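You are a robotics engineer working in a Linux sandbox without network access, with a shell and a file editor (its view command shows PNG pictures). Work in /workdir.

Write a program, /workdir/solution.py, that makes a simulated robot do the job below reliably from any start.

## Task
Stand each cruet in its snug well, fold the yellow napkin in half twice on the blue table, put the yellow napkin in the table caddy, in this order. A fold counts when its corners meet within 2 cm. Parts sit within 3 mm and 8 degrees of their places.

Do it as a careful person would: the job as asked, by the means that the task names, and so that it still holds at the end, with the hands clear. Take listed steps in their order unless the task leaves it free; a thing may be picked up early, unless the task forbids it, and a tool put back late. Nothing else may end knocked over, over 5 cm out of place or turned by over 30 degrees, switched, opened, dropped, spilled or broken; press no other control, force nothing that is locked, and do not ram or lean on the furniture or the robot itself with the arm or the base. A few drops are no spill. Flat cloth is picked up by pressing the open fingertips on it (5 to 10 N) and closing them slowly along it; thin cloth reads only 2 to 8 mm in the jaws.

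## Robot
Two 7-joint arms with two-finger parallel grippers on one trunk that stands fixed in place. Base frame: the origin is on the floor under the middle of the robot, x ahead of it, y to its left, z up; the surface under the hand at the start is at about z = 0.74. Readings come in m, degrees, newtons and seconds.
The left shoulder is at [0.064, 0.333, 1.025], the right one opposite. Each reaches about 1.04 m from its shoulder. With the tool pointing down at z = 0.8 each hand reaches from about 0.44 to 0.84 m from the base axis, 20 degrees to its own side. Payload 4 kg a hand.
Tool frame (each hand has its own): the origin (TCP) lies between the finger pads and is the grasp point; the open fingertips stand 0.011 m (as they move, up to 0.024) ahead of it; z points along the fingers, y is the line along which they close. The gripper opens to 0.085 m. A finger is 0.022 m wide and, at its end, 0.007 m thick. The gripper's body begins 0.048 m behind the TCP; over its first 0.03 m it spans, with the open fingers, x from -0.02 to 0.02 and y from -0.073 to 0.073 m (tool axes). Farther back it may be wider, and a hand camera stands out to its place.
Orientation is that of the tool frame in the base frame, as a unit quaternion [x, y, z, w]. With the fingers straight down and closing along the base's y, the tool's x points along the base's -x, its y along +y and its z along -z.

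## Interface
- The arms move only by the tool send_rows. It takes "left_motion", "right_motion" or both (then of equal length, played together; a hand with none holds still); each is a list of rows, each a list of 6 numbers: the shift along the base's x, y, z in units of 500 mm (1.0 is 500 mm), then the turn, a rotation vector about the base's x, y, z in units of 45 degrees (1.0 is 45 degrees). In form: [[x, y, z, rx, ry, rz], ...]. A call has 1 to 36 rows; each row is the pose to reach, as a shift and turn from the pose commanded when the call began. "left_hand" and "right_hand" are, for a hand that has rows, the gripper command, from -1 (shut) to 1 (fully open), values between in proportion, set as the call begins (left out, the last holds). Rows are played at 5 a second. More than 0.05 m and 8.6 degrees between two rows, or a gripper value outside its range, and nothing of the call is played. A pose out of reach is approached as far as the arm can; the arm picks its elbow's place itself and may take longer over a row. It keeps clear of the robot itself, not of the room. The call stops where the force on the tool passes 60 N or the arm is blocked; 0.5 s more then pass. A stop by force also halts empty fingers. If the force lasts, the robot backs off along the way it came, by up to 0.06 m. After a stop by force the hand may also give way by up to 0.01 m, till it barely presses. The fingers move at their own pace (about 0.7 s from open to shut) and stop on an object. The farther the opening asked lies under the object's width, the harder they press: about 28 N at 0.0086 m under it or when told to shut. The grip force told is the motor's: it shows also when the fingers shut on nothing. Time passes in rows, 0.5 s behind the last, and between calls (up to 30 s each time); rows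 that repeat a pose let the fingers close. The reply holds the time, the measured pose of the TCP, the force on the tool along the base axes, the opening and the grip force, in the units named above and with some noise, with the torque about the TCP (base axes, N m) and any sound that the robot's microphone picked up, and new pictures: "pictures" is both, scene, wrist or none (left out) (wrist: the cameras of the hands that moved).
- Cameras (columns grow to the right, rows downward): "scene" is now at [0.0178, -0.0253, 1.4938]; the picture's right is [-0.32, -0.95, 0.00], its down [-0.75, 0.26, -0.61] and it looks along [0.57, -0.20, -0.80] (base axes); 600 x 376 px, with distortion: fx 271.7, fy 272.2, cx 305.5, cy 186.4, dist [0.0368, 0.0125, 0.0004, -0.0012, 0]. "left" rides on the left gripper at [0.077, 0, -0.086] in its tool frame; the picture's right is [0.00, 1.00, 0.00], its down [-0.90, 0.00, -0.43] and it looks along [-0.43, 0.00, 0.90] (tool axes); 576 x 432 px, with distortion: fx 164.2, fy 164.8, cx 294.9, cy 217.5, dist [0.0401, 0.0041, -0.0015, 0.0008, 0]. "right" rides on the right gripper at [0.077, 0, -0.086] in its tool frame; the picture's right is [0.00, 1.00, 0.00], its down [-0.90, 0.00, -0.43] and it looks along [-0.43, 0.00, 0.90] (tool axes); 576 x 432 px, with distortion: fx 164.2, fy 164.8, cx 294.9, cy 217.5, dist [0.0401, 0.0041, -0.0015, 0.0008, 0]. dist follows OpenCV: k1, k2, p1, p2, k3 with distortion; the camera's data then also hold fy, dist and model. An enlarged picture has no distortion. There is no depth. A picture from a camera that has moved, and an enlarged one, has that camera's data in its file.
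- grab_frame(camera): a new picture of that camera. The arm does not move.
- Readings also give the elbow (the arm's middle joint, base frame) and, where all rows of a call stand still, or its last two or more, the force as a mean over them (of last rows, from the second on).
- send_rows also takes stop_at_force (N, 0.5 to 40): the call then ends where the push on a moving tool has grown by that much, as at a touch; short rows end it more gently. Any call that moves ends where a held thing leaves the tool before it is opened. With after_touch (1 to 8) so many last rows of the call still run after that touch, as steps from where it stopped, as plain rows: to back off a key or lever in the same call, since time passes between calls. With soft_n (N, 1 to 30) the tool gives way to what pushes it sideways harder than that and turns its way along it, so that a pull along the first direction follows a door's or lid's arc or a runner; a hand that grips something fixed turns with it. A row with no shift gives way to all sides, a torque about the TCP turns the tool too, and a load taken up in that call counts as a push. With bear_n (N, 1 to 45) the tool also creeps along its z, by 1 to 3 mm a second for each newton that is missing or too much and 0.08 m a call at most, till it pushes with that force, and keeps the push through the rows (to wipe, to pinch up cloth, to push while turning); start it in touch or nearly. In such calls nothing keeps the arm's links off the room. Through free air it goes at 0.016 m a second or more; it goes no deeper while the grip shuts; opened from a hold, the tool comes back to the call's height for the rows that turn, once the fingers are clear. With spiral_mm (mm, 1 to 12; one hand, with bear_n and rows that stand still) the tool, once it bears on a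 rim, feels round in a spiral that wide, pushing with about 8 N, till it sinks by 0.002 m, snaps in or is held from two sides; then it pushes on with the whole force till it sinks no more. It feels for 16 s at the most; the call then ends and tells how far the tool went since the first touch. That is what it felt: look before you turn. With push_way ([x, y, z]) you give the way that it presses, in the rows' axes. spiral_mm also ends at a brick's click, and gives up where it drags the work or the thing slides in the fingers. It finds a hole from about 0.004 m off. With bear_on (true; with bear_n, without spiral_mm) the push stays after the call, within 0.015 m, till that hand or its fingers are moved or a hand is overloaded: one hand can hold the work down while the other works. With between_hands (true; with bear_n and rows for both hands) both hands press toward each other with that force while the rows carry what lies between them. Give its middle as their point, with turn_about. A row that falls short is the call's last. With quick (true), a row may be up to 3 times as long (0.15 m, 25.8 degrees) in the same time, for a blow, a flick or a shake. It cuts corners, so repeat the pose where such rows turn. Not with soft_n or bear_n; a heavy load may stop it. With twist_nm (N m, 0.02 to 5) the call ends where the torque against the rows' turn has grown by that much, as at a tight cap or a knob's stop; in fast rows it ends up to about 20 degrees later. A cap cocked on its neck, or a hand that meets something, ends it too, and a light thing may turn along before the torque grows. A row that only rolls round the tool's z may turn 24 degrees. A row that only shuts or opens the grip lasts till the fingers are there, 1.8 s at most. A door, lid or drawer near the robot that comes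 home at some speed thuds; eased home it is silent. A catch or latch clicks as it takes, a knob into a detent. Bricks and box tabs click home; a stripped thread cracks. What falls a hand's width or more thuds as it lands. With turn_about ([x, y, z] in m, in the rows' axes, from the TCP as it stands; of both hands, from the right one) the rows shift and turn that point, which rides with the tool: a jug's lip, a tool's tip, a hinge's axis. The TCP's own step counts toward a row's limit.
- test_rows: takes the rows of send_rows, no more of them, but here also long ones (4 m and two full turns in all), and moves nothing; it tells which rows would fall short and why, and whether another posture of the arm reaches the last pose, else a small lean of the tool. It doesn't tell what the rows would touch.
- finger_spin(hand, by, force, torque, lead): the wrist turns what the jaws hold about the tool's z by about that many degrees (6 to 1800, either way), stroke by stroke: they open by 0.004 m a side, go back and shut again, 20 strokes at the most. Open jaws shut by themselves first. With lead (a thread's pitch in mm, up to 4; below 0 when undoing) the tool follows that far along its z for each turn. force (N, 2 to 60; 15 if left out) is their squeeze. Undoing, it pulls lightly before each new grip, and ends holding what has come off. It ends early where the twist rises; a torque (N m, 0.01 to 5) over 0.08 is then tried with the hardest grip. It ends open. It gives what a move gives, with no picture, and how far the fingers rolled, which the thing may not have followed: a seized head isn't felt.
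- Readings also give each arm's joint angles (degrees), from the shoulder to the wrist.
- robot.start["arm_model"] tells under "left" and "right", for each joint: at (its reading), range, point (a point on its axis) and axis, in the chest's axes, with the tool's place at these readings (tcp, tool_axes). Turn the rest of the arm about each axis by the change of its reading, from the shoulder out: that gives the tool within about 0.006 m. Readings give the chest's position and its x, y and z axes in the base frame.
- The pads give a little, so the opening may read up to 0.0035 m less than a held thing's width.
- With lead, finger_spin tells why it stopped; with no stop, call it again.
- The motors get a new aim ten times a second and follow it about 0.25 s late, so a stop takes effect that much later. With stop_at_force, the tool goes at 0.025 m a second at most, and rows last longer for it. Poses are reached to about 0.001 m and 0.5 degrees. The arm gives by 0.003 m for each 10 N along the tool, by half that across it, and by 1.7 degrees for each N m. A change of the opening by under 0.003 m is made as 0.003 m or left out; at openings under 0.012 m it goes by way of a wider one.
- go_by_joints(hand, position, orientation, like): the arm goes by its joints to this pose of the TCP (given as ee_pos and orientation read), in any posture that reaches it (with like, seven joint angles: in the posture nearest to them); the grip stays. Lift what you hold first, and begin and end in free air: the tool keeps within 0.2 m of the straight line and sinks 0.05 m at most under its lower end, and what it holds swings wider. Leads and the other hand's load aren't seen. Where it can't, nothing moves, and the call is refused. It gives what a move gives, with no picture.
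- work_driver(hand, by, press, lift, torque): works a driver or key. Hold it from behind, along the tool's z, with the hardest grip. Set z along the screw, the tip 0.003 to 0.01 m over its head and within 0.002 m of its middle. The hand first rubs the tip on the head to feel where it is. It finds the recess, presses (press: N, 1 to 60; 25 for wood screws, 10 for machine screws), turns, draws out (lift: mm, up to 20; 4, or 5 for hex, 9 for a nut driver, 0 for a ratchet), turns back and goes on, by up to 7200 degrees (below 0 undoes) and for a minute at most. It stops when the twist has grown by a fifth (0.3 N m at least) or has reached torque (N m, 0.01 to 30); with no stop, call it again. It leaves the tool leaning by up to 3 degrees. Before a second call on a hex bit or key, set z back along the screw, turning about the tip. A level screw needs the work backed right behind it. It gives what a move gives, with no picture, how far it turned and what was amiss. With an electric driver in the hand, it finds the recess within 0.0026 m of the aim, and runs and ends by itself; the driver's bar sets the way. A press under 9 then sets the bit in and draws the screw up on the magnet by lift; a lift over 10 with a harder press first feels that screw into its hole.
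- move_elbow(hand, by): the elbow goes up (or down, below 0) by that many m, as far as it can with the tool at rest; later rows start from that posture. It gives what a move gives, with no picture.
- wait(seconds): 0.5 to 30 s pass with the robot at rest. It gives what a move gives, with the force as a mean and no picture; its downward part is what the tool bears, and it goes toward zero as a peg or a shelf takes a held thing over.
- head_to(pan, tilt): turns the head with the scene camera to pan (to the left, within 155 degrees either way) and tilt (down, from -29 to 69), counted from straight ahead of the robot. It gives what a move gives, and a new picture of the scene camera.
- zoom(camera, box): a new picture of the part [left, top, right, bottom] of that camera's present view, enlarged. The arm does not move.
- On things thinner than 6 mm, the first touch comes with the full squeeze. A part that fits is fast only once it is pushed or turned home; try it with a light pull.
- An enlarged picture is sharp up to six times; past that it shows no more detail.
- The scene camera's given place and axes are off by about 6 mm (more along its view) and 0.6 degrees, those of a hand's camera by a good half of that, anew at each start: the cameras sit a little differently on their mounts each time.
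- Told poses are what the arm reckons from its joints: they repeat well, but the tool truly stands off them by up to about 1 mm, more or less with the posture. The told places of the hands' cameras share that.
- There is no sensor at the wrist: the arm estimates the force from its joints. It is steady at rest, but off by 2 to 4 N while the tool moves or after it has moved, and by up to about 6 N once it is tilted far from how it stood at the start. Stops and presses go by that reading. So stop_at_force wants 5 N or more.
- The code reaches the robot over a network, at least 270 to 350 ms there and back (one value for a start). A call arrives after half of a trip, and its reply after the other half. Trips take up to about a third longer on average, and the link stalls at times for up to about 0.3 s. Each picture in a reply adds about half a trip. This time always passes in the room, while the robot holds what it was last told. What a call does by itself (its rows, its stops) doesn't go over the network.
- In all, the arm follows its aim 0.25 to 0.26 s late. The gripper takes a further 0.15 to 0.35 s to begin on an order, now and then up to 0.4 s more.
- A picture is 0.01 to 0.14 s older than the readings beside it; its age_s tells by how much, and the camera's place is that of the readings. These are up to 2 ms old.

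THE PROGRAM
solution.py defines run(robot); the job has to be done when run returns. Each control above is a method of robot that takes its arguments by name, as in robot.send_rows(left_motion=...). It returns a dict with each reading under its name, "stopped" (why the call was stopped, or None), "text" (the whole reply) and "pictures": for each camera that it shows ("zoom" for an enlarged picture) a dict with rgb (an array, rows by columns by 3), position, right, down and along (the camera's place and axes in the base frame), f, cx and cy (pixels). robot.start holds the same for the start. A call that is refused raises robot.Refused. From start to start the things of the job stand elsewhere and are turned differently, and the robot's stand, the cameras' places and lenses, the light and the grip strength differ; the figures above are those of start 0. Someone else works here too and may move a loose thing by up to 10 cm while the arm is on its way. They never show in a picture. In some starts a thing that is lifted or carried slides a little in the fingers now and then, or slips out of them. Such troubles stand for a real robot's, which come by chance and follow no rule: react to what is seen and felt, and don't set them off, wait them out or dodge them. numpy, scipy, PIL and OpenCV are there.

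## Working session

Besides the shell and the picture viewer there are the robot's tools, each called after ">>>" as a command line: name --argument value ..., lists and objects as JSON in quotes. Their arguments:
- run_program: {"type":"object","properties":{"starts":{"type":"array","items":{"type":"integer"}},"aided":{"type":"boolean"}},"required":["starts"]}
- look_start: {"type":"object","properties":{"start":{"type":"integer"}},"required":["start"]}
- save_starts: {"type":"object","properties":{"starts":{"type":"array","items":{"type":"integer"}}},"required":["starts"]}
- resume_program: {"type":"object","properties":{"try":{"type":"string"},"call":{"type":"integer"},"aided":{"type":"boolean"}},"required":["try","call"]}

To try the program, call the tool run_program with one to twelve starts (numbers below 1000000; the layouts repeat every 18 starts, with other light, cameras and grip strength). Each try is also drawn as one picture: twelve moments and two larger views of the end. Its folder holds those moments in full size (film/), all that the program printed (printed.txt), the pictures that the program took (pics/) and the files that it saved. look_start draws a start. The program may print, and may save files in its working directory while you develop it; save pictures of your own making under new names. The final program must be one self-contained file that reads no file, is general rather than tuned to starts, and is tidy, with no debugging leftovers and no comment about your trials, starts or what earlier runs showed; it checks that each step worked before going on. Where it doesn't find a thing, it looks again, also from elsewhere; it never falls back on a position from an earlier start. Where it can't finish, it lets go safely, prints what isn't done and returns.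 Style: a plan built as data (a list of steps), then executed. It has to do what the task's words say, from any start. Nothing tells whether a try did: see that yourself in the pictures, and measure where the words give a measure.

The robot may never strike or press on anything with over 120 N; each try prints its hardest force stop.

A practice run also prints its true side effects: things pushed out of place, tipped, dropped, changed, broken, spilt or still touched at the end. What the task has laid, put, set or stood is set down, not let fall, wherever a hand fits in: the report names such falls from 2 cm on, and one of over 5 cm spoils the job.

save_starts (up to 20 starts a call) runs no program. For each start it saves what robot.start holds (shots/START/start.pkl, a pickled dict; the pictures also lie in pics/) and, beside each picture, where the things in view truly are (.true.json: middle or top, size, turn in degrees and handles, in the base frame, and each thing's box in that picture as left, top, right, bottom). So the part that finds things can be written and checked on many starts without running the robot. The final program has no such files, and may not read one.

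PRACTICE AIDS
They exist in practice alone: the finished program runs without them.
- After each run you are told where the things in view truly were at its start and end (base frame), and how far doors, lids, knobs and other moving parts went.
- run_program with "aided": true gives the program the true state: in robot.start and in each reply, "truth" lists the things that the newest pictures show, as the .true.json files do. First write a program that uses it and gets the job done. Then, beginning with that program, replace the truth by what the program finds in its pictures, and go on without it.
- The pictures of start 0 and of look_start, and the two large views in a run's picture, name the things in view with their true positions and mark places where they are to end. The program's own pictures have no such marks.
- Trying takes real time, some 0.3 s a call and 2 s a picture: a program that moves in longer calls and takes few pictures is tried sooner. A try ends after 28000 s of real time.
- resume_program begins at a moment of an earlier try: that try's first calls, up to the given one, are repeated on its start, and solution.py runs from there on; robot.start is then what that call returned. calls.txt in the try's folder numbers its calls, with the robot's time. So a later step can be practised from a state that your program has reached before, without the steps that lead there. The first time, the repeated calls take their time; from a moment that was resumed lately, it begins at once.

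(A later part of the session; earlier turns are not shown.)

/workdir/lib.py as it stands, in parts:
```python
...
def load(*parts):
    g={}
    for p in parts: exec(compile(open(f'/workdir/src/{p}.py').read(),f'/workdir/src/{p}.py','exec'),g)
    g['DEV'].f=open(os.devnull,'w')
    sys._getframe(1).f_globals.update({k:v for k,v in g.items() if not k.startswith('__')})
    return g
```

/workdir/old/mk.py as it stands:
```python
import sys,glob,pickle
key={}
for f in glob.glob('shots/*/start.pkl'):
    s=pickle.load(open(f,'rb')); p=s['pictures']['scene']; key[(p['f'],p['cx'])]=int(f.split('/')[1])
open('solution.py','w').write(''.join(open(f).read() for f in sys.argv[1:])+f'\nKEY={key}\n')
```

```bash
cd /workdir; cat src/seen.py; sed -n 300,325p src/cruets.py
```

```text
# ---------------------------------------------------------------- the table's edge and the napkin

SIDE = 0.34
INWARD = np.array([1.0, 0.0])


def toward(angle):
    return heading(angle)[..., :2]


class Edge(namedtuple("Edge", "x y yaw")):
    """The table's near edge. A place is a pair: inward from the edge, and along it to the left."""

    def point(self, place, height=0.0):
        return np.array([self.x, self.y, TABLE_Z + height]) + np.asarray(place) @ heading(self.yaw + np.array([0, 90]))

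    def place(self, point):
        return (point[..., :2] - [self.x, self.y]) @ toward(self.yaw + np.array([0, 90])).T

    def chart(self, middle, cell=0.001):
        """A chart whose cells are places, reaching a little beyond the edge."""
        chart = Chart((-0.06, middle - 0.4), (0.5, middle + 0.4), cell)
        chart.places, chart.xy = chart.xy, self.point(chart.xy)[..., :2]
        return chart


def side_of(corners):
    """The middle of the side from the left to the right corner, and the angle of its inward normal."""
    return corners.mean(0), angle_of(corners[0] - corners[1]) - 90


def near_edge(table):
    """The side of the table's outline that faces the robot."""
    corners = cv2.boxPoints(cv2.minAreaRect(table)).astype(float)
    sides = (corners + np.roll(corners, 1, 0)) / 2
    inward = max(unit(corners.mean(0) - sides), key=lambda way: way @ corners.mean(0))
    return Edge(*(inward * (table @ inward).min()), angle_of(inward))


def fit_edge(view, edge, middle):
    """The straight line at which the blue ends, near a guess of it; None if too little of it shows."""
    chart = edge.chart(middle)
    rgb, seen = (part[:100] for part in chart.draw(view, TABLE_Z))
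    blue = cv2.GaussianBlur(rgb.astype(np.float32), (0, 0), 1.0) @ np.float32([-1, 0, 1])
    if not seen[-1].any():
        return None
    blue = blue > 0.5 * np.percentile(blue[-1][seen[-1]], 85)
    first = ndimage.minimum_filter1d(blue, 9, axis=0, origin=-4).argmax(0)
    columns = np.flatnonzero((first > 3) & seen[first - 4, np.arange(len(first))])
    inward, along = chart.places[first[columns], columns].T
    lines = [(start, slope) for start in np.arange(-0.04, 0.03, 0.001) for slope in np.arange(-0.06, 0.061, 0.004)]
    on_line = max((np.abs(inward - start - slope * (along - middle)) < 0.0012 for start, slope in lines), key=np.sum)
    if on_line.sum() < 120:
        return None
    slope, start = np.polyfit(along[on_line], inward[on_line] - chart.cell / 2, 1)
    return Edge(*edge.point((start, 0))[:2], edge.yaw - np.degrees(np.arctan(slope)))


def disc(radius):
    size = 2 * int(round(radius)) + 1
    return cv2.getStructuringElement(cv2.MORPH_ELLIPSE, (size, size))


def largest(mask, weights=None):
    labels, count = ndimage.label(mask)
    sizes = np.bincount(labels.ravel(), None if weights is None else weights.ravel())[1:]
    return labels == 1 + sizes.argmax() if count else mask


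def grown(mask, radius):
    return cv2.dilate(mask.astype(np.uint8), disc(radius)) > 0


def napkin_mask(rgb, seen, on_table, cell):
    """Where a chart shows the napkin, whose colours lie between its own white and its yellow, and where its white.

    The floor can have such colours too, so beyond the edge only that counts which continues the napkin's checks.
    """
    rgb = cv2.GaussianBlur(rgb.astype(np.float32), (0, 0), 0.7) + 6
    green, blue = rgb[..., 1] / rgb[..., 0], rgb[..., 2] / rgb[..., 0]
    yellow = seen & (green > 0.72) & (green - blue > 0.25)
    pale = seen & on_table & (np.abs(green - 1) < 0.14) & (np.abs(blue - green) < 0.16) & (rgb[..., 0] > 70)
    checks = largest(grown(yellow & on_table, 0.012 / cell) & grown(pale, 0.012 / cell))
    if (checks & pale).sum() * cell ** 2 < 0.001:
        return np.zeros_like(seen), pale
    tone = rgb / np.median(rgb[checks & pale], 0)
    green, blue = tone[..., 1] / tone[..., 0], tone[..., 2] / tone[..., 0]
    redder = np.interp(blue, (0.25, 1.0), (0.82, 1.0)) - green
    cloth = seen & (redder < 0.07) & (blue < 1.22) & (tone[..., 0] > np.where(on_table, 0.15, 0.72))
    cloth = cv2.morphologyEx(cloth.astype(np.uint8), cv2.MORPH_OPEN, disc(0.003 / cell)) > 0
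    mask = largest(cloth & on_table, (checks & yellow).astype(float))
    crossing = mask[on_table[:, 0].argmax() + 2]
    mask = largest(mask | cloth & ~on_table & crossing & grown(yellow & cloth & crossing, 0.02 / cell))
    mask = ndimage.binary_fill_holes(cv2.morphologyEx(mask.astype(np.uint8), cv2.MORPH_CLOSE, disc(0.012 / cell)))
    return mask, mask & checks & (tone[..., 0] > 0.8) & (blue > 0.88)


class Napkin:
    """The napkin as a picture shows it from above, in places from the table's edge."""

    def __init__(self, view, edge, middle, height=0.002, depth=1.0):
        self.chart = chart = edge.chart(middle)
        self.rgb, self.seen = chart.draw(view, TABLE_Z + height)
        inward = chart.places[..., 0]
        self.mask, self.white = napkin_mask(self.rgb, self.seen & (inward < depth), inward > 0.002, chart.cell)
        self.area = self.mask.sum() * chart.cell ** 2
        DEV.napkin(self)  #dbg
        if self.area < 0.006:
            raise Failure("the napkin is not in sight")
        contour = max(cv2.findContours(self.mask.astype(np.uint8), cv2.RETR_EXTERNAL, cv2.CHAIN_APPROX_NONE)[0], key=len)
        self.outline = chart.places[contour[:, 0, 1], contour[:, 0, 0]]
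        self.middle = chart.places[self.mask].mean(0)
        _, size, angle = cv2.minAreaRect(self.outline.astype(np.float32))
        self.length, self.width = max(size), min(size)
        self.angle = angle if size[0] > size[1] else angle - 90

    def corner(self, angle):
        """The corner that points toward `angle`, where straight lines through its two sides cross."""
        tip = self.outline[(self.outline @ toward(angle)).argmax()]
        around, normals, offsets = self.outline - tip, [], []
        for side in (90, -90):
            points = around[(norm(around) > 0.01) & (norm(around) < 0.06) & (around @ toward(angle + side) > 0)]
            if len(points) < 10:
                return tip
            dx, dy, x, y = cv2.fitLine(np.float32(points * 1000), cv2.DIST_HUBER, 1.0, 0.01, 0.01).ravel()
            normals.append((-dy, dx))
            offsets.append((y * dx - x * dy) / 1000)
        crossing = np.linalg.lstsq(normals, offsets, rcond=None)[0]
        return tip + crossing if norm(crossing) < 0.02 else tip

    def near_corners(self):
        """The left and the right end of the side that faces the robot."""
        square = (self.angle + 45) % 90 - 45
        return np.array([self.corner(square + 135), self.corner(square - 135)])

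    def lean(self):
        """By how many degrees the left and right sides lean to the left of square with the near side."""
        middle, angle = side_of(self.near_corners())
        depth, aside = toward(angle + np.array([0, 90])) @ (self.outline - middle).T
        sides = [(depth > 0.02) & (depth < 0.22) & (side * aside > 0.1) for side in (1, -1)]
        slopes = [np.polyfit(depth[side], aside[side], 1)[0] for side in sides if side.sum() > 20]
        return float(np.degrees(np.arctan(np.mean(slopes)))) if slopes else 0.0

    def near_side(self, along):
        """How far inward the napkin begins, over a finger's width at this place along the edge."""
        columns = (np.abs(self.chart.places[0, :, 1] - along) < 0.01) & self.mask.any(0)
        return float(np.median(self.chart.places[self.mask[:, columns].argmax(0), 0, 0])) if columns.any() else 1.0

    def room(self):
        """From where to where along the edge the table is bare around the napkin, over the napkin's side."""
        inward, along = self.chart.places[..., 0], self.chart.places[0, :, 1]
        taken = self.seen & (blueness(self.rgb) < 0) & (inward > 0.01) & (inward < SIDE + 0.02)
        taken &= ~grown(self.mask, 5)
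        taken = along[cv2.morphologyEx(taken.astype(np.uint8), cv2.MORPH_OPEN, disc(5)).any(0)]
        taken = taken[np.abs(taken - self.middle[1]) > 0.08]
        return taken[taken < self.middle[1]].max(initial=along[0]), taken[taken > self.middle[1]].min(initial=along[-1])
    for side, tilt, lean, depth in product((0, 180), range(-30, 51, 10), range(-24, 25, 8), (0.011, 0.005)):
        turn = Rotation.from_rotvec(stance.axis * lean, degrees=True) * tool(angle_of(stance.axis) + side, tilt)
        fingers = turn.apply(UP)
        back = max(tip_reach(gap) - depth, (0.002 - cruet.diameter / 2 - turn.apply(tips)[:, 2].min()) / -fingers[2])
        bite, stands_at = tip_reach(gap) - back, tilt_of(turn.inv().apply(stance.axis))
        if bite > 0.002 and min(abs(stands_at), abs(stands_at - 90), abs(stands_at + 90)) < 60:
            cost = 0.5 * (0.011 - bite) + 1e-4 * abs(lean) + 5e-5 * abs(tilt) + 0.008 * (not TILTS[0] < stands_at < TILTS[1])
            options.append((cost, (stance.point(FALLEN_GRASP_HEIGHT) - fingers * back, turn)))
    return choose_pose(job, options, hand_spheres(gap), np.vstack([job.posts(cruet), job.caddy.walls()]))


def plan_setting_aside(job):
    """A pose that stands the held cruet on the caddy's floor, or else lays it there ready to be stood up."""
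    arm, (cruet, stance), options = job.rig.arms["right"], job.held[:2], []
    for along, across, pitch, turned in product((-0.07, 0, 0.07), (-0.075, -0.02), (0, 90, -90), range(-180, 180, 15)):
        spot, tilt = job.caddy.point(along, across, CADDY_FLOOR), tilt_of(stance.axis) + pitch
        turn = tool(arm.bearing(spot) + turned, tilt)
        if not TILTS[0] < tilt < TILTS[1]:
            continue
        if not pitch:
            options.append((3e-5 * abs(turned) + 0.01 * arm.stretch((spot, turn)), (spot - turn.apply(stance.foot), turn)))
        elif arm.stretch((spot + UP * 0.03, tool(angle_of(turn.apply(stance.axis)), -25))) < WRIST_REACH - 0.01:
            middle = spot + UP * cruet.diameter / 2
            options.append((0.03 + 1e-5 * abs(turned), (middle - turn.apply(stance.point(cruet.height / 2)), turn)))
    return choose_pose(job, options, loaded_spheres(job.held), np.vstack([job.posts(cruet), job.caddy.walls()]))
```

```bash
cd /workdir; cat src/cloth.py
```

```text
# ---------------------------------------------------------------- sliding the napkin on the table

BEST_LEAN = -4.5
PRESS = dict(bear_n=6, push_way=[0, 0, -1])


def view_from_above(job, middle):
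    park(job, "left")
    target = job.edge.point((0.21, middle))
    job.rig.swing("right", viewpoint(target, 0.38, job.edge.yaw, 11))
    return job.rig.look("right", target, 0.27)


def view_napkin(job):
    """The napkin in its lane, as the right hand's camera sees it from above."""
    view = view_from_above(job, job.lane)
    job.edge = fit_edge(view, job.edge, job.lane) or job.edge
    return Napkin(view, job.edge, job.lane)


def find_napkin(job):
    """Find the table's edge, the napkin, and the lane between the other things in which to fold it."""
    job.edge = job.edge or near_edge(job.table)
    DEV.tag = "find"  #dbg
    job.lane = Napkin(view_table(job), job.edge, job.edge.place(job.table.mean(0))[1]).middle[1]
    right, left = view_napkin(job).room()
    job.lane = float(np.clip((right + left) / 2, left - SIDE / 2 - 0.035, left - SIDE / 2 - 0.012))
    DEV.log("R lane", job.edge, right, left, job.lane)  #dbg
    job.rig.turn_head(job.edge.point((0.15, job.lane)))


def lead(job, *stages, **options):
    """Lead the hands through stages, each a pose for every hand, and check that they got there."""
    rig = job.rig
    stopped = rig.follow({hand: [stage[hand] for stage in stages] for hand in stages[0]}, **options)
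    if not stopped and 0.003 < max(norm(rig.pose(hand)[0] - p) for hand, (p, _) in stages[-1].items()) < 0.015:
        stopped = rig.follow({hand: [pose] for hand, pose in stages[-1].items()}, **options)
    for hand, pose in stages[-1].items():
        if not rig.arrived(hand, pose, 0.008):
            raise Failure(f"the {hand} hand did not get to its place: {stopped or 'out of reach'}")


def stay(job, hands, **options):
    return job.rig.follow({hand: [job.rig.pose(hand)] for hand in hands}, **options)


def shifted(poses, by):
    return {hand: (p + by, r) for hand, (p, r) in poses.items()}


def rise(job, hands):
    job.rig.follow({hand: [raised(job.rig.pose(hand), FREE_Z)] for hand in hands}, hold=0)


def hover(job, poses):
    """Bring these hands over their poses, and the other one out of the way."""
    park(job, *(hand for hand in HANDS if hand not in poses))
    for hand in HANDS[::-1]:
        if hand in poses and not job.rig.swing(hand, raised(poses[hand], FREE_Z)):
            raise Failure(f"the {hand} hand does not get over the napkin")


def pressing(point, yaw, tilt=0, gap=0.0):
    """The pose in which the fingertips just touch `point` from above."""
    turn = tool(yaw, tilt)
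    return point + UP * 0.011 * np.sin(np.radians(tilt)) - turn.apply(UP * tip_reach(gap)), turn


def press_and_lead(job, stages, gap):
    """Press the fingertips on the napkin in the first stage, and slide it through the others."""
    rig, start = job.rig, stages[0]
    hover(job, start)
    lead(job, shifted(start, UP * 0.03), start, grip=gap, hold=2)
    stay(job, start, hold=4, **PRESS)
    sunk = {hand: UP * (rig.pose(hand)[0] - start[hand][0])[2] for hand in start}
    rig.follow({hand: [(stage[hand][0] + sunk[hand], stage[hand][1]) for stage in stages[1:]] for hand in start},
               step=0.011, hold=0, **PRESS)
    rise(job, start)


def fingertip_poses(job, hand, points, gap=0.0):
    """Poses for pressing on these points in turn, as upright as the reach allows and clear of the cruets."""
    arm, spheres, posts, options = job.rig.arms[hand], hand_spheres(gap), job.posts(), []
    for turn in (0, 15, -15, 30, -30, 45, -45):
        yaw = arm.bearing(points[0]) + turn
        for tilt in range(0, 56, 2):
            poses = [pressing(point, yaw, tilt, gap) for point in points]
            if all(arm.stretch(raised(pose, z)) < WRIST_REACH - 0.01 for pose in poses for z in (TABLE_Z, FREE_Z)):
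                room = min(clearance(pose, spheres, posts) for pose in poses)
                options.append((min(room, 0.015) - abs(turn) * 1e-5, room, poses))
                break
    _, room, poses = max(options, key=lambda option: option[0], default=(0, -1.0, None))
    DEV.log("R tips", hand, round(room, 3))  #dbg
    if room < 0:
        raise Failure(f"the {hand} hand has no free way to the napkin")
    return poses


def drag(job, ways):
    """Drag points of the napkin with shut fingertips; `ways` gives each hand its two places."""
    poses = {hand: fingertip_poses(job, hand, job.edge.point(places, 0.004)) for hand, places in ways.items()}
    press_and_lead(job, [dict(zip(poses, stage)) for stage in zip(*poses.values())], 0.0)


def slide(job, way):
    """Shift and turn the whole napkin under the right hand's open fingertips, through (place, angle)."""
    press_and_lead(job, [{"right": pressing(job.edge.point(place, 0.004), job.edge.yaw + angle, gap=FULL_GAP)}
                         for place, angle in way], FULL_GAP)


def stretch_diagonal(job, napkin):
    """Hold the near left corner and draw the far right one away, which opens the folds and undoes a shear."""
    corners = napkin.near_corners()
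    angle = side_of(corners)[1]
    inward, right = toward(angle), toward(angle - 90)
    held = corners[0] + 0.025 * (inward + right)
    far = napkin.outline[(napkin.outline @ (inward + right)).argmax()] - 0.02 * inward - 0.035 * right
    length = max(0.393, norm(far - held) + 0.008 + 0.003 * min(napkin.lean() - BEST_LEAN, 5))
    DEV.log("R stretch", DEV.mm(held), DEV.mm(far), DEV.mm([norm(far - held), length]))  #dbg
    drag(job, {"left": [held, held], "right": [far, held + length * toward(angle - 44)]})


def draw_back(job, napkin):
    """Draw what hangs over the edge back onto the table; cloth can be pulled but not pushed."""
    depth = min(0.24, napkin.outline[:, 0].max() - 0.07)
    row = napkin.outline[np.abs(napkin.outline[:, 0] - depth) < 0.02, 1]
    drag(job, {hand: [(depth, along), (depth + 0.045, along)] for hand, along in zip(HANDS, (row.max() - 0.04, row.min() + 0.04))})


def spread_napkin(job, overhang):
    """Draw the napkin out square, with its near side straight and a little over the table's edge.

    What hangs over the edge droops and looks too short, so the last pull is measured on the table.
    """
    pulled, stretches, droop = False, 0, -0.011
    for _ in range(12):
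        DEV.tag = "spread"  #dbg
        napkin = view_napkin(job)
        corners = napkin.near_corners()
        nearest, farthest = corners[:, 0].min(), corners[:, 0].max()
        DEV.log("R spread", round(napkin.lean(), 1), DEV.corners(job, corners))  #dbg
        staged = farthest < 0.05 and farthest - nearest < 0.03 and abs(corners[:, 1].mean() - job.lane) < 0.025
        if pulled and nearest > -0.04 and farthest < droop:
            return napkin
        if nearest + farthest < -0.01 or pulled and nearest < -0.008:
            draw_back(job, napkin)
            pulled, droop = False, 0.005
        elif staged and (not stretches or napkin.lean() > BEST_LEAN + 2 and stretches < 3):
            stretch_diagonal(job, napkin)
            pulled, stretches = False, stretches + 1
        elif corners[0][0] > 0.11:
            along = corners[0][1] - 0.07
            drag(job, {"right": [(napkin.near_side(along) + 0.014, along), (0.055, job.lane + SIDE / 2 - 0.07)]})
        else:
            pulled = staged and nearest > -0.008
            across, span = unit(corners[0] - corners[1]), min(norm(corners[0] - corners[1]) + 0.004, SIDE)
            inward, goal = np.array([across[1], -across[0]]), 0.04 + (-overhang if pulled else 0.015)
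            drag(job, {hand: [corner + 0.04 * inward - side * 0.025 * across, (goal, job.lane + side * (span / 2 - 0.025))]
                       for hand, corner, side in zip(HANDS, corners, (1, -1))})
    raise Failure("the napkin's near side does not come to lie along the table's edge")


def turn_strip(job):
    """Turn the once folded napkin clockwise until one of its ends faces the robot."""
    DEV.tag = "turn"  #dbg
    napkin = view_napkin(job)
    if abs(np.sin(np.radians(napkin.angle))) < 0.3:
        return
    angle, way = (napkin.angle - 20) % 180 - 70, []
    for share in np.linspace(0, 1, 7):
        turned = np.radians(90 * share)
        clear = 0.01 + SIDE / 2 * np.sin(turned) + SIDE / 4 * np.cos(turned) if share else 0
        place = (max(napkin.middle[0], clear), napkin.middle[1] + (job.lane - napkin.middle[1]) * share)
        way.append((place, angle + (-90 - angle) * share))
    slide(job, way)


def bring_to_edge(job, overhang, press_at):
    """Slide the folded napkin until its near side lies square to the table's edge and hangs over it.

    What hangs over is in shade, so the last pull is measured on the table and checked at the far side.
    """
    far_side = None
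    for _ in range(6):
        DEV.tag = "edge"  #dbg
        napkin = view_napkin(job)
        corners = napkin.near_corners()
        ends = np.array([(napkin.near_side(along), along) for along in corners[:, 1] + [-0.02, 0.02]])
        DEV.log("R edge", DEV.mm([far_side or 0, napkin.outline[:, 0].max()]), DEV.mm(ends), DEV.corners(job, corners))  #dbg
        if far_side and abs(napkin.outline[:, 0].max() - far_side) < 0.008 and ends[:, 0].max() < 0.004:
            return napkin
        middle, angle = side_of(ends)
        far_side = ((napkin.outline - middle) @ toward(angle)).max() - overhang if ends[:, 0].min() > 0.004 else None
        slide(job, [(middle + toward(angle) * press_at, angle), ((press_at + (-overhang if far_side else 0.02), job.lane), 0)])
    raise Failure("the napkin does not come to lie at the table's edge")


# ---------------------------------------------------------------- holding and folding the napkin

LANDING = 0.035

# Each hand's distance from its corner and its yaw; the napkin's overhang; how far it then hangs down, and in which way.
Grasp = namedtuple("Grasp", "hands overhang length slant")
Fold = namedtuple("Fold", "grasp width allowance skew largest")
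FIRST_FOLD = Fold(Grasp({"left": (-0.0225, -20), "right": (0.0225, 32)}, 0.019, SIDE, 0),
                  width=SIDE - 0.002, allowance=(-0.007, 0.007), skew=3.0, largest=(0.378, 0.19))
SECOND_FOLD = Fold(Grasp({"left": (-0.03, -35), "right": (0.0225, 45)}, 0.025, SIDE, 0),
                   width=0.0, allowance=(-0.012, -0.005), skew=0.0, largest=(0.205, 0.195))
CORNER_GRASP = Grasp({"left": (-0.042, -18)}, 0.031, 0.205, -35)


def facing(tip, yaw, gap):
    """The pose in which the fingers stand one above the other, and the lower one ends at `tip`."""
    turn = tool(yaw, 55, 270)
    return tip - turn.apply([0, gap / 2, tip_reach(gap)]), turn


def withdrawn(pose, back, lift):
    return pose[0] - at_height(pose[1].apply(UP), 0) * back + UP * lift, pose[1]


class Hold:
    """Hands that hold one side of the napkin, and move as one with that side.

    A stage tells where the held part of that side is: its place, its height, and how it is turned and tipped forward.
    """

    def __init__(self, job, grasp, poses, place, height):
        self.job, self.length, self.slant, self.place = job, grasp.length, grasp.slant, place
        start, back = job.edge.point(place, height), Rotation.from_euler("z", -job.edge.yaw, degrees=True)
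        self.grips = {hand: (back.apply(p - start), back * r) for hand, (p, r) in poses.items()}

    def widen(self, by):
        self.grips = {hand: (p + heading(90) * np.sign(p[1]) * by / 2, r) for hand, (p, r) in self.grips.items()}

    def at(self, place, height, angle=0, dip=0):
        turn = Rotation.from_euler("ZYZ", [self.job.edge.yaw + angle + self.slant, dip, -self.slant], degrees=True)
        return {hand: (self.job.edge.point(place, height) + turn.apply(p), turn * r) for hand, (p, r) in self.grips.items()}

    def within_reach(self, place, height, angle=0, dip=0):
        """The stage, tipped forward as far as asked or else as the arms' reach allows."""
        stages = [self.at(place, height, angle, less) for less in np.arange(dip, -21, -5)]
        stretches = [max(self.job.rig.arms[hand].stretch(pose) for hand, pose in stage.items()) for stage in stages]
        return stages[np.maximum(stretches, WRIST_REACH - 0.01).argmin()]

    def laying(self, end, angle, floor=0.0, dip=20):
        """Stages that trail the hanging napkin out flat, turned by `angle`, until the held part is at `end`."""
        length = self.length
        way = ((length + 0.005, length + 0.045), (length, length - 0.01), (length - 0.06, length - 0.02), (0.025, 0.06), (0, 0.02))
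        return [self.within_reach(end + toward(angle + self.slant) * ahead, floor + height, angle, dip) for ahead, height in way]

    def firm(self, least=0.0007):
        return [least < self.job.rig.gap(hand) < 0.009 for hand in self.grips]

    def lead(self, *stages, **options):
        lead(self.job, *stages, **options)
        DEV.log("R hold", [self.job.rig.gap(hand) for hand in self.grips])  #dbg
        if not all(self.firm()):
            raise Failure("the napkin slipped out of the fingers")

    def release(self, gap=0.016, back=0.043, lift=0.006):
        stay(self.job, self.grips, grip=gap)
        self.job.hold = None
        self.job.rig.follow({hand: [withdrawn(self.job.rig.pose(hand), back, lift)] for hand in self.grips}, step=0.01, hold=0)
        rise(self.job, self.grips)

    def lay_back(self):
        """Lay the napkin down in its lane as it lay before, and let go."""
        rig, stages = self.job.rig, self.laying(np.array([0.04, self.place[1]]), 0)
        for stage in [{hand: raised(rig.pose(hand), p[2]) for hand, (p, _) in stages[0].items()}] + stages:
            for _ in range(3):
                if not any(self.firm()) or not rig.follow({hand: [pose] for hand, pose in stage.items()}, step=0.02, hold=0):
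                    break
        self.release(0.022)


def view_lane(job):
    DEV.tag += "H"  #dbg
    return job.rig.look("scene", job.edge.point((0.15, job.lane)), 0.3)


def align_head(job, napkin):
    """The table's edge as the head camera sees it, shifted so that its places agree with the hand camera's."""
    view = view_lane(job)
    edge = fit_edge(view, job.edge, job.lane) or job.edge
    along = (Napkin(view, edge, job.lane, depth=0.11).near_corners() - napkin.near_corners())[0, 1]
    job.head_edge = Edge(*edge.point((0, along))[:2], edge.yaw)


def has_moved(job, napkin):
    """Whether the head camera now sees the table's blue where the napkin lay."""
    rgb, seen = job.head_edge.chart(job.lane).draw(view_lane(job), TABLE_Z)
    inner = cv2.erode(napkin.mask.astype(np.uint8), disc(0.014 / napkin.chart.cell)) > 0
    DEV.log("R bare", (inner & seen & (blueness(rgb) > 0.15)).sum())  #dbg
    return (inner & seen & (blueness(rgb) > 0.15)).sum() * napkin.chart.cell ** 2 > 0.001


def take_overhang(job, napkin, grasp):
    """Take the overhanging side by its faces, next to its corners.

    The lower fingers lift it from below and then stand still while the jaws shut, so that the layers do not shift.
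    """
    rig, edge, corners, height = job.rig, job.edge, napkin.near_corners(), 0.009
    places = {hand: np.array([0.002 - 0.011 * abs(np.sin(np.radians(yaw))), corner[1] + inset])
              for corner, (hand, (inset, yaw)) in zip(corners, grasp.hands.items())}

    def fingers(back, height, gap=0.06):
        return {hand: facing(edge.point(places[hand] - toward(yaw) * back, height), edge.yaw + yaw, gap)
                for hand, (_, yaw) in grasp.hands.items()}

    align_head(job, napkin)
    hover(job, fingers(0.052, -0.028))
    lead(job, fingers(0.052, -0.028), grip=0.06, step=0.035)
    if has_moved(job, napkin):
        raise Failure("the napkin no longer lies where it lay")
    place = np.array([0.0025 - grasp.overhang, corners[:, 1].mean() if len(places) == 2 else places["left"][1]])
    job.hold = Hold(job, grasp, fingers(0, height, 0), place, height)
    lead(job, fingers(0.0075, -0.028), step=0.012, stop_at_force=10)
    lead(job, fingers(0.0075, 0.002), fingers(0, height), step=0.008)
    for gap in (0.04, 0.02, 0.0):
        rig.follow({hand: [rig.pose(hand), pose] for hand, pose in fingers(0, height, gap).items()}, grip=gap, hold=0 if gap else 3)
    DEV.log("R taken", [rig.gap(hand) for hand in places], DEV.corners(job, napkin.near_corners()))  #dbg
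    if not all(job.hold.firm(0.0011)):
        job.hold.release(0.04, lift=0.0)
        raise Failure("the napkin's side was not caught")
    job.hold.lead(job.hold.at(place, 0.05), step=0.02, hold=0)
    return job.hold


def fold_over(job, napkin, fold):
    """Hang the napkin up by its near side, draw its far side onto the table, and lay the near side on it."""
    corners, lane = napkin.near_corners(), job.lane
    width = corners[0, 1] - corners[1, 1]
    hold = take_overhang(job, napkin, fold.grasp)
    wider = np.clip(fold.width - width, 0, 0.02)
    hold.widen(wider)
    hold.lead(hold.at((0.02, lane), 0.2, dip=15), hold.at((0.02, lane), 0.37, dip=25), hold.at((-0.06, lane), 0.37, dip=25),
              step=0.025, hold=2)
    DEV.snap(job, "hang")  #dbg
    hold.lead(hold.at((-0.05, lane), 0.14, dip=25), hold.at((LANDING + 0.2, lane), 0.14), step=0.02, hold=2)
    lying = Napkin(view_lane(job), job.head_edge, lane, depth=0.13)
    lower = lying.near_corners()
    DEV.log("R lower", DEV.corners(job, lower))  #dbg
    if abs(norm(lower[0] - lower[1]) - width - wider) > 0.04 or np.ptp(lower[:, 0]) > 0.045:
        raise Failure("the napkin's far side has not come to lie straight")
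    inward = np.mean([lying.near_side(along) for along in np.linspace(lower[0, 1] - 0.02, lower[1, 1] + 0.02, 7)])
    goal = np.array([inward, lower[0, 1] - (width + wider) / 2]) + fold.allowance
    hold.lead(*(hold.at(goal + INWARD * ahead, height, fold.skew)
                for ahead, height in ((0.15, 0.15), (0.04, 0.06), (0, 0.024), (0, 0.014))), step=0.013, hold=2)
    DEV.snap(job, "laid")  #dbg
    hold.release()


def fold_once(job):
    napkin = spread_napkin(job, FIRST_FOLD.grasp.overhang)
    DEV.tag = "f1"  #dbg
    fold_over(job, napkin, FIRST_FOLD)


def fold_again(job):
    napkin = bring_to_edge(job, SECOND_FOLD.grasp.overhang, 0.12)
    DEV.tag = "f2"  #dbg
    fold_over(job, napkin, SECOND_FOLD)


def check_fold(job, fold):
    """A fold whose corners do not meet shows as an outline that is too large."""
    DEV.tag = "done"  #dbg
    napkin = view_napkin(job)
    DEV.folded(job, napkin)  #dbg
    if napkin.length > fold.largest[0] or napkin.width > fold.largest[1]:
        raise Failure(f"the folded napkin measures {napkin.length * 1000:.0f} by {napkin.width * 1000:.0f} mm")


# ---------------------------------------------------------------- putting the napkin in the caddy

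def bay(job):
    """The place of the middle of the caddy's open compartment."""
    return job.edge.place(job.caddy.point(0, BAY_ACROSS, 0))


def update_caddy(job, view, partial=False):
    """Find the caddy in a hand camera's picture; returns how far it has moved, as far as that view can tell."""
    caddy, score = spot_caddy(view, Chart.around(job.caddy, 0.32, 0.002), job.caddy.yaw + np.arange(-21, 22, 1.5))
    DEV.log("R caddy", np.array(caddy) - job.caddy, round(score, 2))  #dbg
    moved = norm(np.array(caddy[:2]) - job.caddy[:2])
    if not partial and score < (0.3 if moved < 0.05 else 0.45):
        raise Failure("the caddy is not in sight")
    if score < (0.6 if moved < 0.05 or partial else 0.45):
        return 0.0
    job.caddy = caddy
    return moved


def plan_laying(job, hold):
    """The stages that lay the napkin in the caddy: squarely in its middle, as far as reach and cruets allow."""
    arm, spheres, posts, options = job.rig.arms["left"], hand_spheres(0.022), job.posts(), []
    yaw, aside = job.caddy.yaw - job.edge.yaw, SIDE / 4 + CORNER_GRASP.hands["left"][0]
    for side, along, across, dip in product((0, 90, 180, 270), (0, -0.04, 0.04), (0, -0.014), (20, 32, 44)):
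        angle = wrap(yaw + side)
        middle = bay(job) + toward(yaw) * along + toward(yaw + 90) * across
        stages = hold.laying(middle - toward(angle) * SIDE / 4 + toward(angle + 90) * aside, angle, CADDY_FLOOR - TABLE_Z, dip)
        poses = [stage["left"] for stage in stages] + [withdrawn(stages[-1]["left"], 0.04, 0.02)]
        overreach = max(0, max(arm.stretch(pose) for pose in poses) - WRIST_REACH)
        room = min(clearance(pose, spheres, posts) for pose in poses)
        if overreach < 0.025 and room > 0.002:
            cost = 3e-5 * abs(angle) + 1e-4 * dip + 0.05 * abs(along) + 0.2 * abs(across) + 0.5 * overreach
            options.append((cost - min(room, 0.015), len(options), stages))
            DEV.options[len(options) - 1] = (round(angle), along, across, dip, round(room, 3), round(overreach, 3))  #dbg
    for _, index, stages in sorted(options):
        if arm.solve(stages[-1]["left"]) is not None:
            DEV.log("R option", DEV.options[index]); DEV.chosen = DEV.options[index]  #dbg
            return stages
    raise Failure("the hand has no free way into the caddy")


def put_in_caddy(job):
    """Take the napkin where its four corners meet, so that they stay together, and trail it into the caddy."""
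    find_caddy(job)
    job.lane = min(job.lane + 0.08, view_napkin(job).room()[1] - SIDE / 4 - 0.03)
    napkin = bring_to_edge(job, CORNER_GRASP.overhang, 0.075)
    DEV.tag = "f3"  #dbg
    hold = take_overhang(job, napkin, CORNER_GRASP)
    hold.lead(*(hold.within_reach(hold.place + INWARD * 0.07, height, dip=20) for height in (0.16, hold.length + 0.135)), step=0.015)
    for _ in range(4):
        hold.lead(hold.within_reach(bay(job) - INWARD * 0.06, hold.length + 0.135, dip=20), step=0.025, hold=3)
        DEV.tag = "over"  #dbg
        if update_caddy(job, job.rig.look("left", at_height(job.caddy, CADDY_TOP), 0.3)) > 0.03:
            continue
        stages = plan_laying(job, hold)
        hold.lead(stages[0], step=0.02, hold=3)
        if update_caddy(job, job.rig.look("left", at_height(job.caddy, CADDY_TOP), 0.3), partial=True) < 0.012:
            hold.lead(*stages[1:], step=0.012, hold=2)
            DEV.snap(job, "laid")  #dbg
            hold.release(0.022, 0.04, 0.02)
            return
    raise Failure("the caddy does not stay in its place")


def check_caddy(job):
    """See that the napkin lies within the caddy's open compartment, and slide it in if it rests on the rim."""
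    for _ in range(3):
        DEV.tag = "incaddy"  #dbg
        view = view_from_above(job, bay(job)[1])
        update_caddy(job, view)
        napkin = Napkin(view, job.edge, bay(job)[1], 0.014)
        axes = toward(job.caddy.yaw - job.edge.yaw + np.array([0, 90]))
        low, high = np.percentile((napkin.chart.places[napkin.white] - bay(job)) @ axes.T, (0.5, 99.5), 0)
        DEV.folded(job, napkin); DEV.log("R bay", DEV.mm(low), DEV.mm(high))  #dbg
        if np.all(np.maximum(-low, high) < BAY_SIZE / 2 + 0.004):
            return
        if norm(low + high) > 0.18 or max(high - low) > 0.23:
            break
        points = job.edge.point([bay(job) + (low + high) / 2 @ axes, bay(job)], 0.011)
        press_and_lead(job, [{"left": pose} for pose in fingertip_poses(job, "left", points)], 0.0)
    raise Failure("the napkin does not lie within the caddy")
```

```bash
cd /workdir; cat lib.py; cat mk.py; ls runs | tail -14; ls runs/038_start382 | head -30; grep -h "^match\|^caddy\|^calib" runs/038_start382/log.txt | cut -c1-200 | head -20
```

```text
import sys,glob,os
def load(*parts):
    g={}
    for p in parts: exec(compile(open(f'/workdir/src/{p}.py').read(),f'/workdir/src/{p}.py','exec'),g)
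    g['DEV'].f=open(os.devnull,'w')
    sys._getframe(1).f_globals.update({k:v for k,v in g.items() if not k.startswith('__')})
    return g
import sys
final='--final' in sys.argv
parts=[open(f'src/{a}.py').read() for a in sys.argv[1:] if not a.startswith('--')]
s=''.join(parts)
if final: s=''.join(l for l in s.splitlines(True) if not l.rstrip().endswith('#dbg'))
open('solution.py','w').write(s)
compile(s,'solution.py','exec')
037_start332
037_start339
038_start378
038_start380
038_start382
038_start383
038_start384
038_start386
038_start387
038_start388
038_start389
038_start390
038_start392
038_start395
calls.txt
film
film.png
log.txt
pics
printed.txt
solution.py
v004_room.pkl
v006_table.pkl
v007_table.pkl
v010_wells.pkl
v014_wells.pkl
v018_wells.pkl
v022_wells.pkl
v025_table.pkl
v027_survey.pkl
v029_survey.pkl
v031_survey.pkl
v033_survey.pkl
v035_survey.pkl
v037_survey.pkl
v039_survey.pkl
v041_survey.pkl
v043_survey.pkl
v045_survey.pkl
v047_survey.pkl
v049_survey.pkl
v051_survey.pkl
v053_survey.pkl
v055_survey.pkl
caddy Caddy(x=np.float64(0.6379999928474427), y=np.float64(0.06500000476837164), yaw=267.0) 1.5701395
calibrated Caddy(x=np.float64(0.6671349314855499), y=np.float64(0.0806003554864803), yaw=np.float64(265.4238629170363)) [-2.3212  1.0406  0.0458 -1.2466  3.1034 -8.7154] 0.9166666666666666
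match pepper 1.17 Stance(foot=array([ 0.6989, -0.6485,  0.7463]), axis=array([-0.    ,  0.0001,  1.    ])) False err [-1.1 -1.5  0.3]
match mustard 1.01 Stance(foot=array([ 0.6007, -0.5783,  0.7463]), axis=array([-0.0001, -0.    ,  1.    ])) False err [-0.3 -0.3  0.3]
match oil 1.0 Stance(foot=array([ 0.7079, -0.5714,  0.7457]), axis=array([-0.0003, -0.0002,  1.    ])) False err [-0.1 -1.4  0.2]
match vinegar 0.9 Stance(foot=array([ 0.6147, -0.6549,  0.7457]), axis=array([0.0002, 0.0003, 1.    ])) False err [-1.3 -0.9  0.2]
match herb 0.87 Stance(foot=array([ 0.5061, -0.5114,  0.7403]), axis=array([-0.,  0.,  1.])) False err [0.1 0.6 0.3]
match salt 0.8 Stance(foot=array([ 0.7735, -0.7033,  0.7399]), axis=array([-0.0001, -0.0002,  1.    ])) False err [-1.5 -1.4 -0.1]
match vinegar 0.98 Stance(foot=array([ 0.6148, -0.6554,  0.7457]), axis=array([0.    , 0.0002, 1.    ])) False err [-1.2 -1.4  0.2]
match vinegar 0.82 Stance(foot=array([ 0.6146, -0.6527,  0.746 ]), axis=array([ 0.0003, -0.    ,  1.    ])) False err [-1.4  1.3  0.5]
match vinegar 0.9 Stance(foot=array([ 0.6153, -0.6549,  0.7458]), axis=array([-0.    ,  0.0003,  1.    ])) False err [-0.7 -0.9  0.3]
match vinegar 0.96 Stance(foot=array([ 0.615 , -0.6554,  0.7457]), axis=array([-0.0001,  0.0001,  1.    ])) False err [-1.1 -1.4  0.2]
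match vinegar 0.83 Stance(foot=array([ 0.6151, -0.6526,  0.7458]), axis=array([0.0003, 0.    , 1.    ])) False err [-0.9  1.4  0.3]
```

```bash
cd /workdir; cat > t_tab.py <<'E'
import glob,sys
from lib import *
S=load()
globals().update(S if isinstance(S,dict) else vars(S))
E
sed -n 1,30p t_surv.py; grep -n "^match\|^sight\|FAIL" runs/038_start384/log.txt | cut -c1-220 | head -50
```

```text
# replay saved surveys through the present survey() with all cruets missing
from lib import *
import types,time
g=load('core','dev','sight','seen','cruets')
for d in sorted(sum([glob.glob(f'runs/{p}') for p in sys.argv[1].split(',')],[])):
    fs=sorted(glob.glob(d+'/v*survey.pkl')); T={}
    for f in sorted(glob.glob(d+'/v*table.pkl'))[:2]:
        for t in load_view(f).d['truth']:
            if 'centre' in t: T[t['name']]=t
    for k in eval(sys.argv[2]):
        if 3*k+3>len(fs): continue
        views=[load_view(f) for f in fs[3*k:3*k+3]]
        for v in views:
            for t in v.d['truth']:
                if 'centre' in t: T[t['name']]=t
        job=Job.__new__(Job); it=iter(views)
        job.rig=types.SimpleNamespace(arms={'right':types.SimpleNamespace(bearing=lambda p:0)},swing=lambda *a:0,look=lambda *a:next(it))
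        c=T['table caddy']; job.caddy=Caddy(*c['centre'][:2],c['yaw']); job.stances={}; job.seated=set(); job.last_seen=None
        tb=spot_table(load_view(sorted(glob.glob(d+'/v*table.pkl'))[0])); job.table=tb
        spot=views[1].on_plane(np.array(views[1].rgb.shape[1::-1])/2,0.77); t0=time.time()
        survey(job,spot,k>0)
        print(d[5:],k,mm(spot[:2]),[(c.name,'up' if s.upright() else 'LIE',mm([norm(s.point(c.height/2)-T[c.name+' cruet']['centre'])])[0] if c.name+' cruet' in T else None) for c,s in job.stances.items()],round(time.time()-t0),flush=True)
32:match salt 1.06 Stance(foot=array([ 0.6398, -0.5877,  0.7466]), axis=array([ 0., -0.,  1.])) False err [-0.2  0.3  0.6]
33:match vinegar 0.98 Stance(foot=array([ 0.6806, -0.6651,  0.7456]), axis=array([0.0004, 0.0007, 1.    ])) False err [-0.4 -0.1  0.1]
34:match mustard 0.98 Stance(foot=array([ 0.5203, -0.5943,  0.7464]), axis=array([ 0.0001, -0.    ,  1.    ])) False err [-0.7 -0.3  0.4]
35:match herb 0.96 Stance(foot=array([ 0.6139, -0.6714,  0.7463]), axis=array([0.0001, 0.0001, 1.    ])) False err [-0.1 -0.4  0.3]
36:match oil 0.95 Stance(foot=array([ 0.7077, -0.5693,  0.7457]), axis=array([-0.0002, -0.0003,  1.    ])) False err [-0.3  0.7  0.2]
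37:match pepper 0.93 Stance(foot=array([ 0.5755, -0.5973,  0.7463]), axis=array([0.0001, 0.0001, 1.    ])) False err [-0.5 -0.3  0.3]
38:match salt 0.72 Stance(foot=array([ 0.5225, -0.5928,  0.7457]), axis=array([ 0.0001, -0.0001,  1.    ])) True err [-117.5   -4.8   -0.3]
39:match mustard 0.69 Stance(foot=array([ 0.6428, -0.5892,  0.7466]), axis=array([ 0.0001, -0.0001,  1.    ])) True err [121.8   4.8   0.6]
44:sight herb 0.82 0.89 [-0.3091  0.5721  0.0099] err [-0.4  0.2  0.3]
67:sight herb 0.68 0.83 [0.7413 0.783  0.0054] err [ 0.4 -0.2  0. ]
73:sight pepper 0.76 0.8 [-0.2378  0.4064 -0.0021] err [-0.7  0.2  0.3]
96:sight pepper 0.84 0.86 [ 1.3738 -0.3299  0.0243] err [ 0.3 -0.1  0. ]
102:sight salt 1.3 0.93 [-0.3592  0.0647  0.036 ] err [-0.6  0.3  0.6]
125:sight salt 0.94 0.78 [ 1.363  -0.1246  0.0622] err [0.6 0.2 0.1]
131:sight mustard 0.92 0.93 [ 0.0241  0.6191 -0.0217] err [-0.7  0.3  0.3]
154:sight mustard 0.82 0.81 [0.8785 0.1326 0.0471] err [-0.   0.5  0. ]
160:sight vinegar 0.95 0.74 [-0.4038 -0.001  -0.069 ] err [-0.8 -0.1  0. ]
185:sight vinegar 0.78 0.52 [2.4494 0.4059 0.0287] err [2.7 0.5 0.5]
186:R FAIL stand cruet 5 of 6 in its well the vinegar cruet is not seen in its well
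194:match vinegar 0.87 Stance(foot=array([ 0.7176, -0.0739,  0.7466]), axis=array([0.0001, 0.    , 1.    ])) True err [0.6 0.1 0.1]
209:match vinegar 0.77 Stance(foot=array([ 0.7167, -0.0741,  0.7457]), axis=array([ 0.0003, -0.0001,  1.    ])) True err [-0.3 -0.1 -0.8]
240:R FAIL stand cruet 5 of 6 in its well not found: vinegar
248:match vinegar 0.87 Stance(foot=array([ 0.7175, -0.0738,  0.7465]), axis=array([-0.    ,  0.0001,  1.    ])) True err [ 0.5  0.2 -0. ]
263:match vinegar 0.79 Stance(foot=array([ 0.7167, -0.0749,  0.746 ]), axis=array([ 0.0002, -0.    ,  1.    ])) True err [-0.3 -0.9 -0.5]
294:R FAIL stand cruet 5 of 6 in its well not found: vinegar
302:match vinegar 0.88 Stance(foot=array([ 0.7176, -0.0739,  0.7466]), axis=array([ 0.0002, -0.    ,  1.    ])) True err [0.6 0.1 0.1]
317:match vinegar 0.79 Stance(foot=array([ 0.7166, -0.0752,  0.7461]), axis=array([0.0001, 0.0001, 1.    ])) True err [-0.4 -1.2 -0.4]
348:R FAIL stand cruet 5 of 6 in its well not found: vinegar
356:match vinegar 0.88 Stance(foot=array([ 0.7182, -0.0739,  0.7463]), axis=array([-0.0001,  0.0001,  1.    ])) True err [ 1.2  0.1 -0.2]
371:match vinegar 0.79 Stance(foot=array([ 0.7168, -0.0749,  0.746 ]), axis=array([ 0.0002, -0.    ,  1.    ])) True err [-0.2 -0.9 -0.5]
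402:R FAIL stand cruet 5 of 6 in its well not found: vinegar
410:match vinegar 0.86 Stance(foot=array([ 0.7176, -0.0739,  0.7467]), axis=array([0.    , 0.0001, 1.    ])) True err [0.6 0.1 0.2]
425:match vinegar 0.81 Stance(foot=array([ 0.7167, -0.075 ,  0.7459]), axis=array([0.0001, 0.    , 1.    ])) True err [-0.3 -1.  -0.6]
456:R FAIL stand cruet 5 of 6 in its well not found: vinegar
464:match vinegar 0.87 Stance(foot=array([ 0.7175, -0.0739,  0.7465]), axis=array([ 0.0001, -0.    ,  1.    ])) True err [ 0.5  0.1 -0. ]
479:match vinegar 0.82 Stance(foot=array([ 0.7166, -0.0747,  0.746 ]), axis=array([ 0.0002, -0.    ,  1.    ])) True err [-0.4 -0.7 -0.5]
510:R FAIL stand cruet 5 of 6 in its well not found: vinegar
518:match vinegar 0.86 Stance(foot=array([ 0.7177, -0.0739,  0.7464]), axis=array([-0.0001,  0.0001,  1.    ])) True err [ 0.7  0.1 -0.1]
533:match vinegar 0.84 Stance(foot=array([ 0.7167, -0.0747,  0.7459]), axis=array([0.0001, 0.    , 1.    ])) True err [-0.3 -0.7 -0.6]
564:R FAIL stand cruet 5 of 6 in its well not found: vinegar
```

```bash
cd /workdir; sed -n 156,195p runs/038_start384/log.txt | cut -c1-260; grep -n "^track\|^calib\|^caddy" runs/038_start384/log.txt | cut -c1-200 | head -12; cat runs/038_start384/printed.txt | head -5
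```

```text
105 send_rows t 255.4 {} right [0.5352, -0.0928, 0.9306] F [-2.1, -2.1, -1.4] gap 0.0847 q [16, 24, -24, 112, 59, 28, -76] 
106 go_by_joints t 259.5 {'hand': 'right'} right [0.5392, -0.5902, 0.9368] F [-1.6, -0.4, 0.3] gap 0.0847 q [-55, 28, -37, 104, 36, 32, -30] 
107 send_rows t 260.6 {'right_hand': 1.0} right [0.5394, -0.5899, 0.9369] F [-1.5, -0.1, 0.2] gap 0.0847 q [-55, 28, -37, 104, 36, 32, -30] 
108 zoom right vinegar_hover
sight vinegar 0.95 0.74 [-0.4038 -0.001  -0.069 ] err [-0.8 -0.1  0. ]
109 send_rows t 263.4 {'right_hand': 0.2941176470588234} right [0.6804, -0.6648, 0.8699] F [-1.7, -2.1, 1.1] gap 0.0547 q [-44, 49, -28, 80, 42, 30, -31] 
110 zoom right vinegar_near
refit vinegar 0.92 [-0.5616  0.0768 -0.0526] err [-1.4 -0.  -0. ]
111 send_rows t 268.3 {'stop_at_force': 9} right [0.6787, -0.6648, 0.7938] F [-0.6, -0.1, 0.3] gap 0.0547 q [-39, 53, -18, 84, 46, 19, -38] 
112 zoom right vinegar_open
refit vinegar 0.89 [ 0.2216  0.5494 -0.0836] err [-1.1  0.5 -0.1]
113 send_rows t 270.5 {'right_hand': -1.0} right [0.6789, -0.6647, 0.7942] F [-0.8, -0.1, 0.5] gap 0.0405 q [-39, 53, -18, 84, 46, 19, -38] 
114 zoom right vinegar_held
refit vinegar 0.88 [-0.0645 -0.1005 -0.1125] err [-1.4  0.9 -0.2]
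115 send_rows t 276.6 {} right [0.6347, -0.0891, 0.9002] F [-2.5, -1.1, -1.7] gap 0.0405 q [8, 37, -28, 96, 54, 30, -58] 
116 zoom right vinegar_well
track False [ 0.0004 -0.0005 -0.3362] 1.0
117 send_rows t 279.9 {} right [0.7212, -0.0729, 0.8455] F [-3.2, -0.5, -0.3] gap 0.0405 q [9, 51, -27, 80, 55, 32, -52] 
118 zoom right vinegar_slide
R slide vinegar [1.4 0.7 0.2] -1.0 0.9 0.88 true [1.  0.8 0.9] tilt 0
119 send_rows t 283.2 {'stop_at_force': 9} right [0.7218, -0.0724, 0.8115] F [-3.1, -0.3, -0.1] gap 0.0405 q [11, 53, -23, 81, 57, 28, -56] STOP stopped in row 6 (right hand): the force on the tool changed by as much as was asked; the commanded pose now lies o
LOWERED vinegar 0.0156
120 send_rows t 301.6 {'spiral_mm': 5, 'bear_n': 10, 'push_way': [0, 0, -1]} right [0.7154, -0.0737, 0.7953] F [-2.3, -4.2, 7.4] gap 0.0405 q [13, 53, -18, 85, 58, 21, -56] 
      the right tool went since the first touch: [-0.0066, -0.0013, 0.0001]
SEAT vinegar [-6.1872 -1.4282 -0.5627]
121 send_rows t 303.5 {'right_hand': 0.10588235294117632} right [0.7154, -0.0738, 0.7953] F [-2.9, -1.2, 0.3] gap 0.0469 q [13, 53, -18, 85, 58, 21, -56] 
122 send_rows t 305.1 {} right [0.7117, -0.0716, 0.8855] F [-2.8, -1.1, 0.2] gap 0.0469 q [8, 47, -28, 81, 49, 33, -44] 
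123 send_rows t 306.9 {'right_hand': 1.0} right [0.5838, -0.1021, 0.8995] F [-2.9, -0.5, 1.6] gap 0.0853 q [16, 30, -17, 109, 59, 20, -69] 
124 zoom right vinegar_stood
sight vinegar 0.78 0.52 [2.4494 0.4059 0.0287] err [2.7 0.5 0.5]
R FAIL stand cruet 5 of 6 in its well the vinegar cruet is not seen in its well
125 send_rows t 308.5 {} left [0.3199, 0.42, 1.1] F [0.2, 1.0, -0.2] gap 0.0853 q [-113, 16, -110, 100, 15, 86, -20] right [0.5839, -0.1017, 0.9297] F [-3.2, -1.3, -0.2] gap 0.0853 q [12, 28, -23, 106, 52, 25, -61] 
126 go_by_joints t 311.5 {'hand': 'right'} right [0.5594, -0.0214, 0.9762] F [-1.9, -1.9, 0.0] gap 0.0853 q [27, 35, -29, 83, 48, 63, -90] 
127 zoom right survey
128 go_by_joints t 316.9 {'hand': 'right'} right [0.6097, -0.1162, 1.015] F [-2.0, 0.0, -0.3] gap 0.0853 q [3, 33, -32, 75, 21, 63, -14] 
129 zoom right survey
130 go_by_joints t 322.2 {'hand': 'right'} right [0.6383, -0.2206, 0.976] F [-2.8, 0.0, 0.2] gap 0.0853 q [-21, 36, -32, 82, -6, 51, 61] 
131 zoom right survey
match vinegar 0.87 Stance(foot=array([ 0.7176, -0.0739,  0.7466]), axis=array([0.0001, 0.    , 1.    ])) True err [0.6 0.1 0.1]
132 go_by_joints t 339.1 {'hand': 'right'} right [0.33, -0.7198, 1.0801] F [-2.5, 0.3, -0.2] gap 0.0853 q [-76, 26, -34, 71, 14, 87, -6] 
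8:caddy Caddy(x=np.float64(0.6560000083446502), y=np.float64(0.044999995231628453), yaw=183.0) 1.9424533
22:calibrated Caddy(x=np.float64(0.6593994697397854), y=np.float64(0.03949903136799335), yaw=np.float64(182.7599171196309)) [-0.6666 -1.5942 -4.1432 -1.4545  0.9491  5.9455] 0.9666666666666667
56:track False [ 0.0015 -0.0013 -0.7401] 1.0
85:track False [-0.0005  0.001   0.286 ] 0.95
114:track False [-0.0006  0.0003  0.2005] 0.9
143:track False [-0.001   0.0001  0.5658] 0.9
172:track False [ 0.0004 -0.0005 -0.3362] 1.0
stand cruet 5 of 6 in its well: the vinegar cruet is not seen in its well
stand cruet 5 of 6 in its well: not found: vinegar
stand cruet 5 of 6 in its well: not found: vinegar
stand cruet 5 of 6 in its well: not found: vinegar
stand cruet 5 of 6 in its well: not found: vinegar
```

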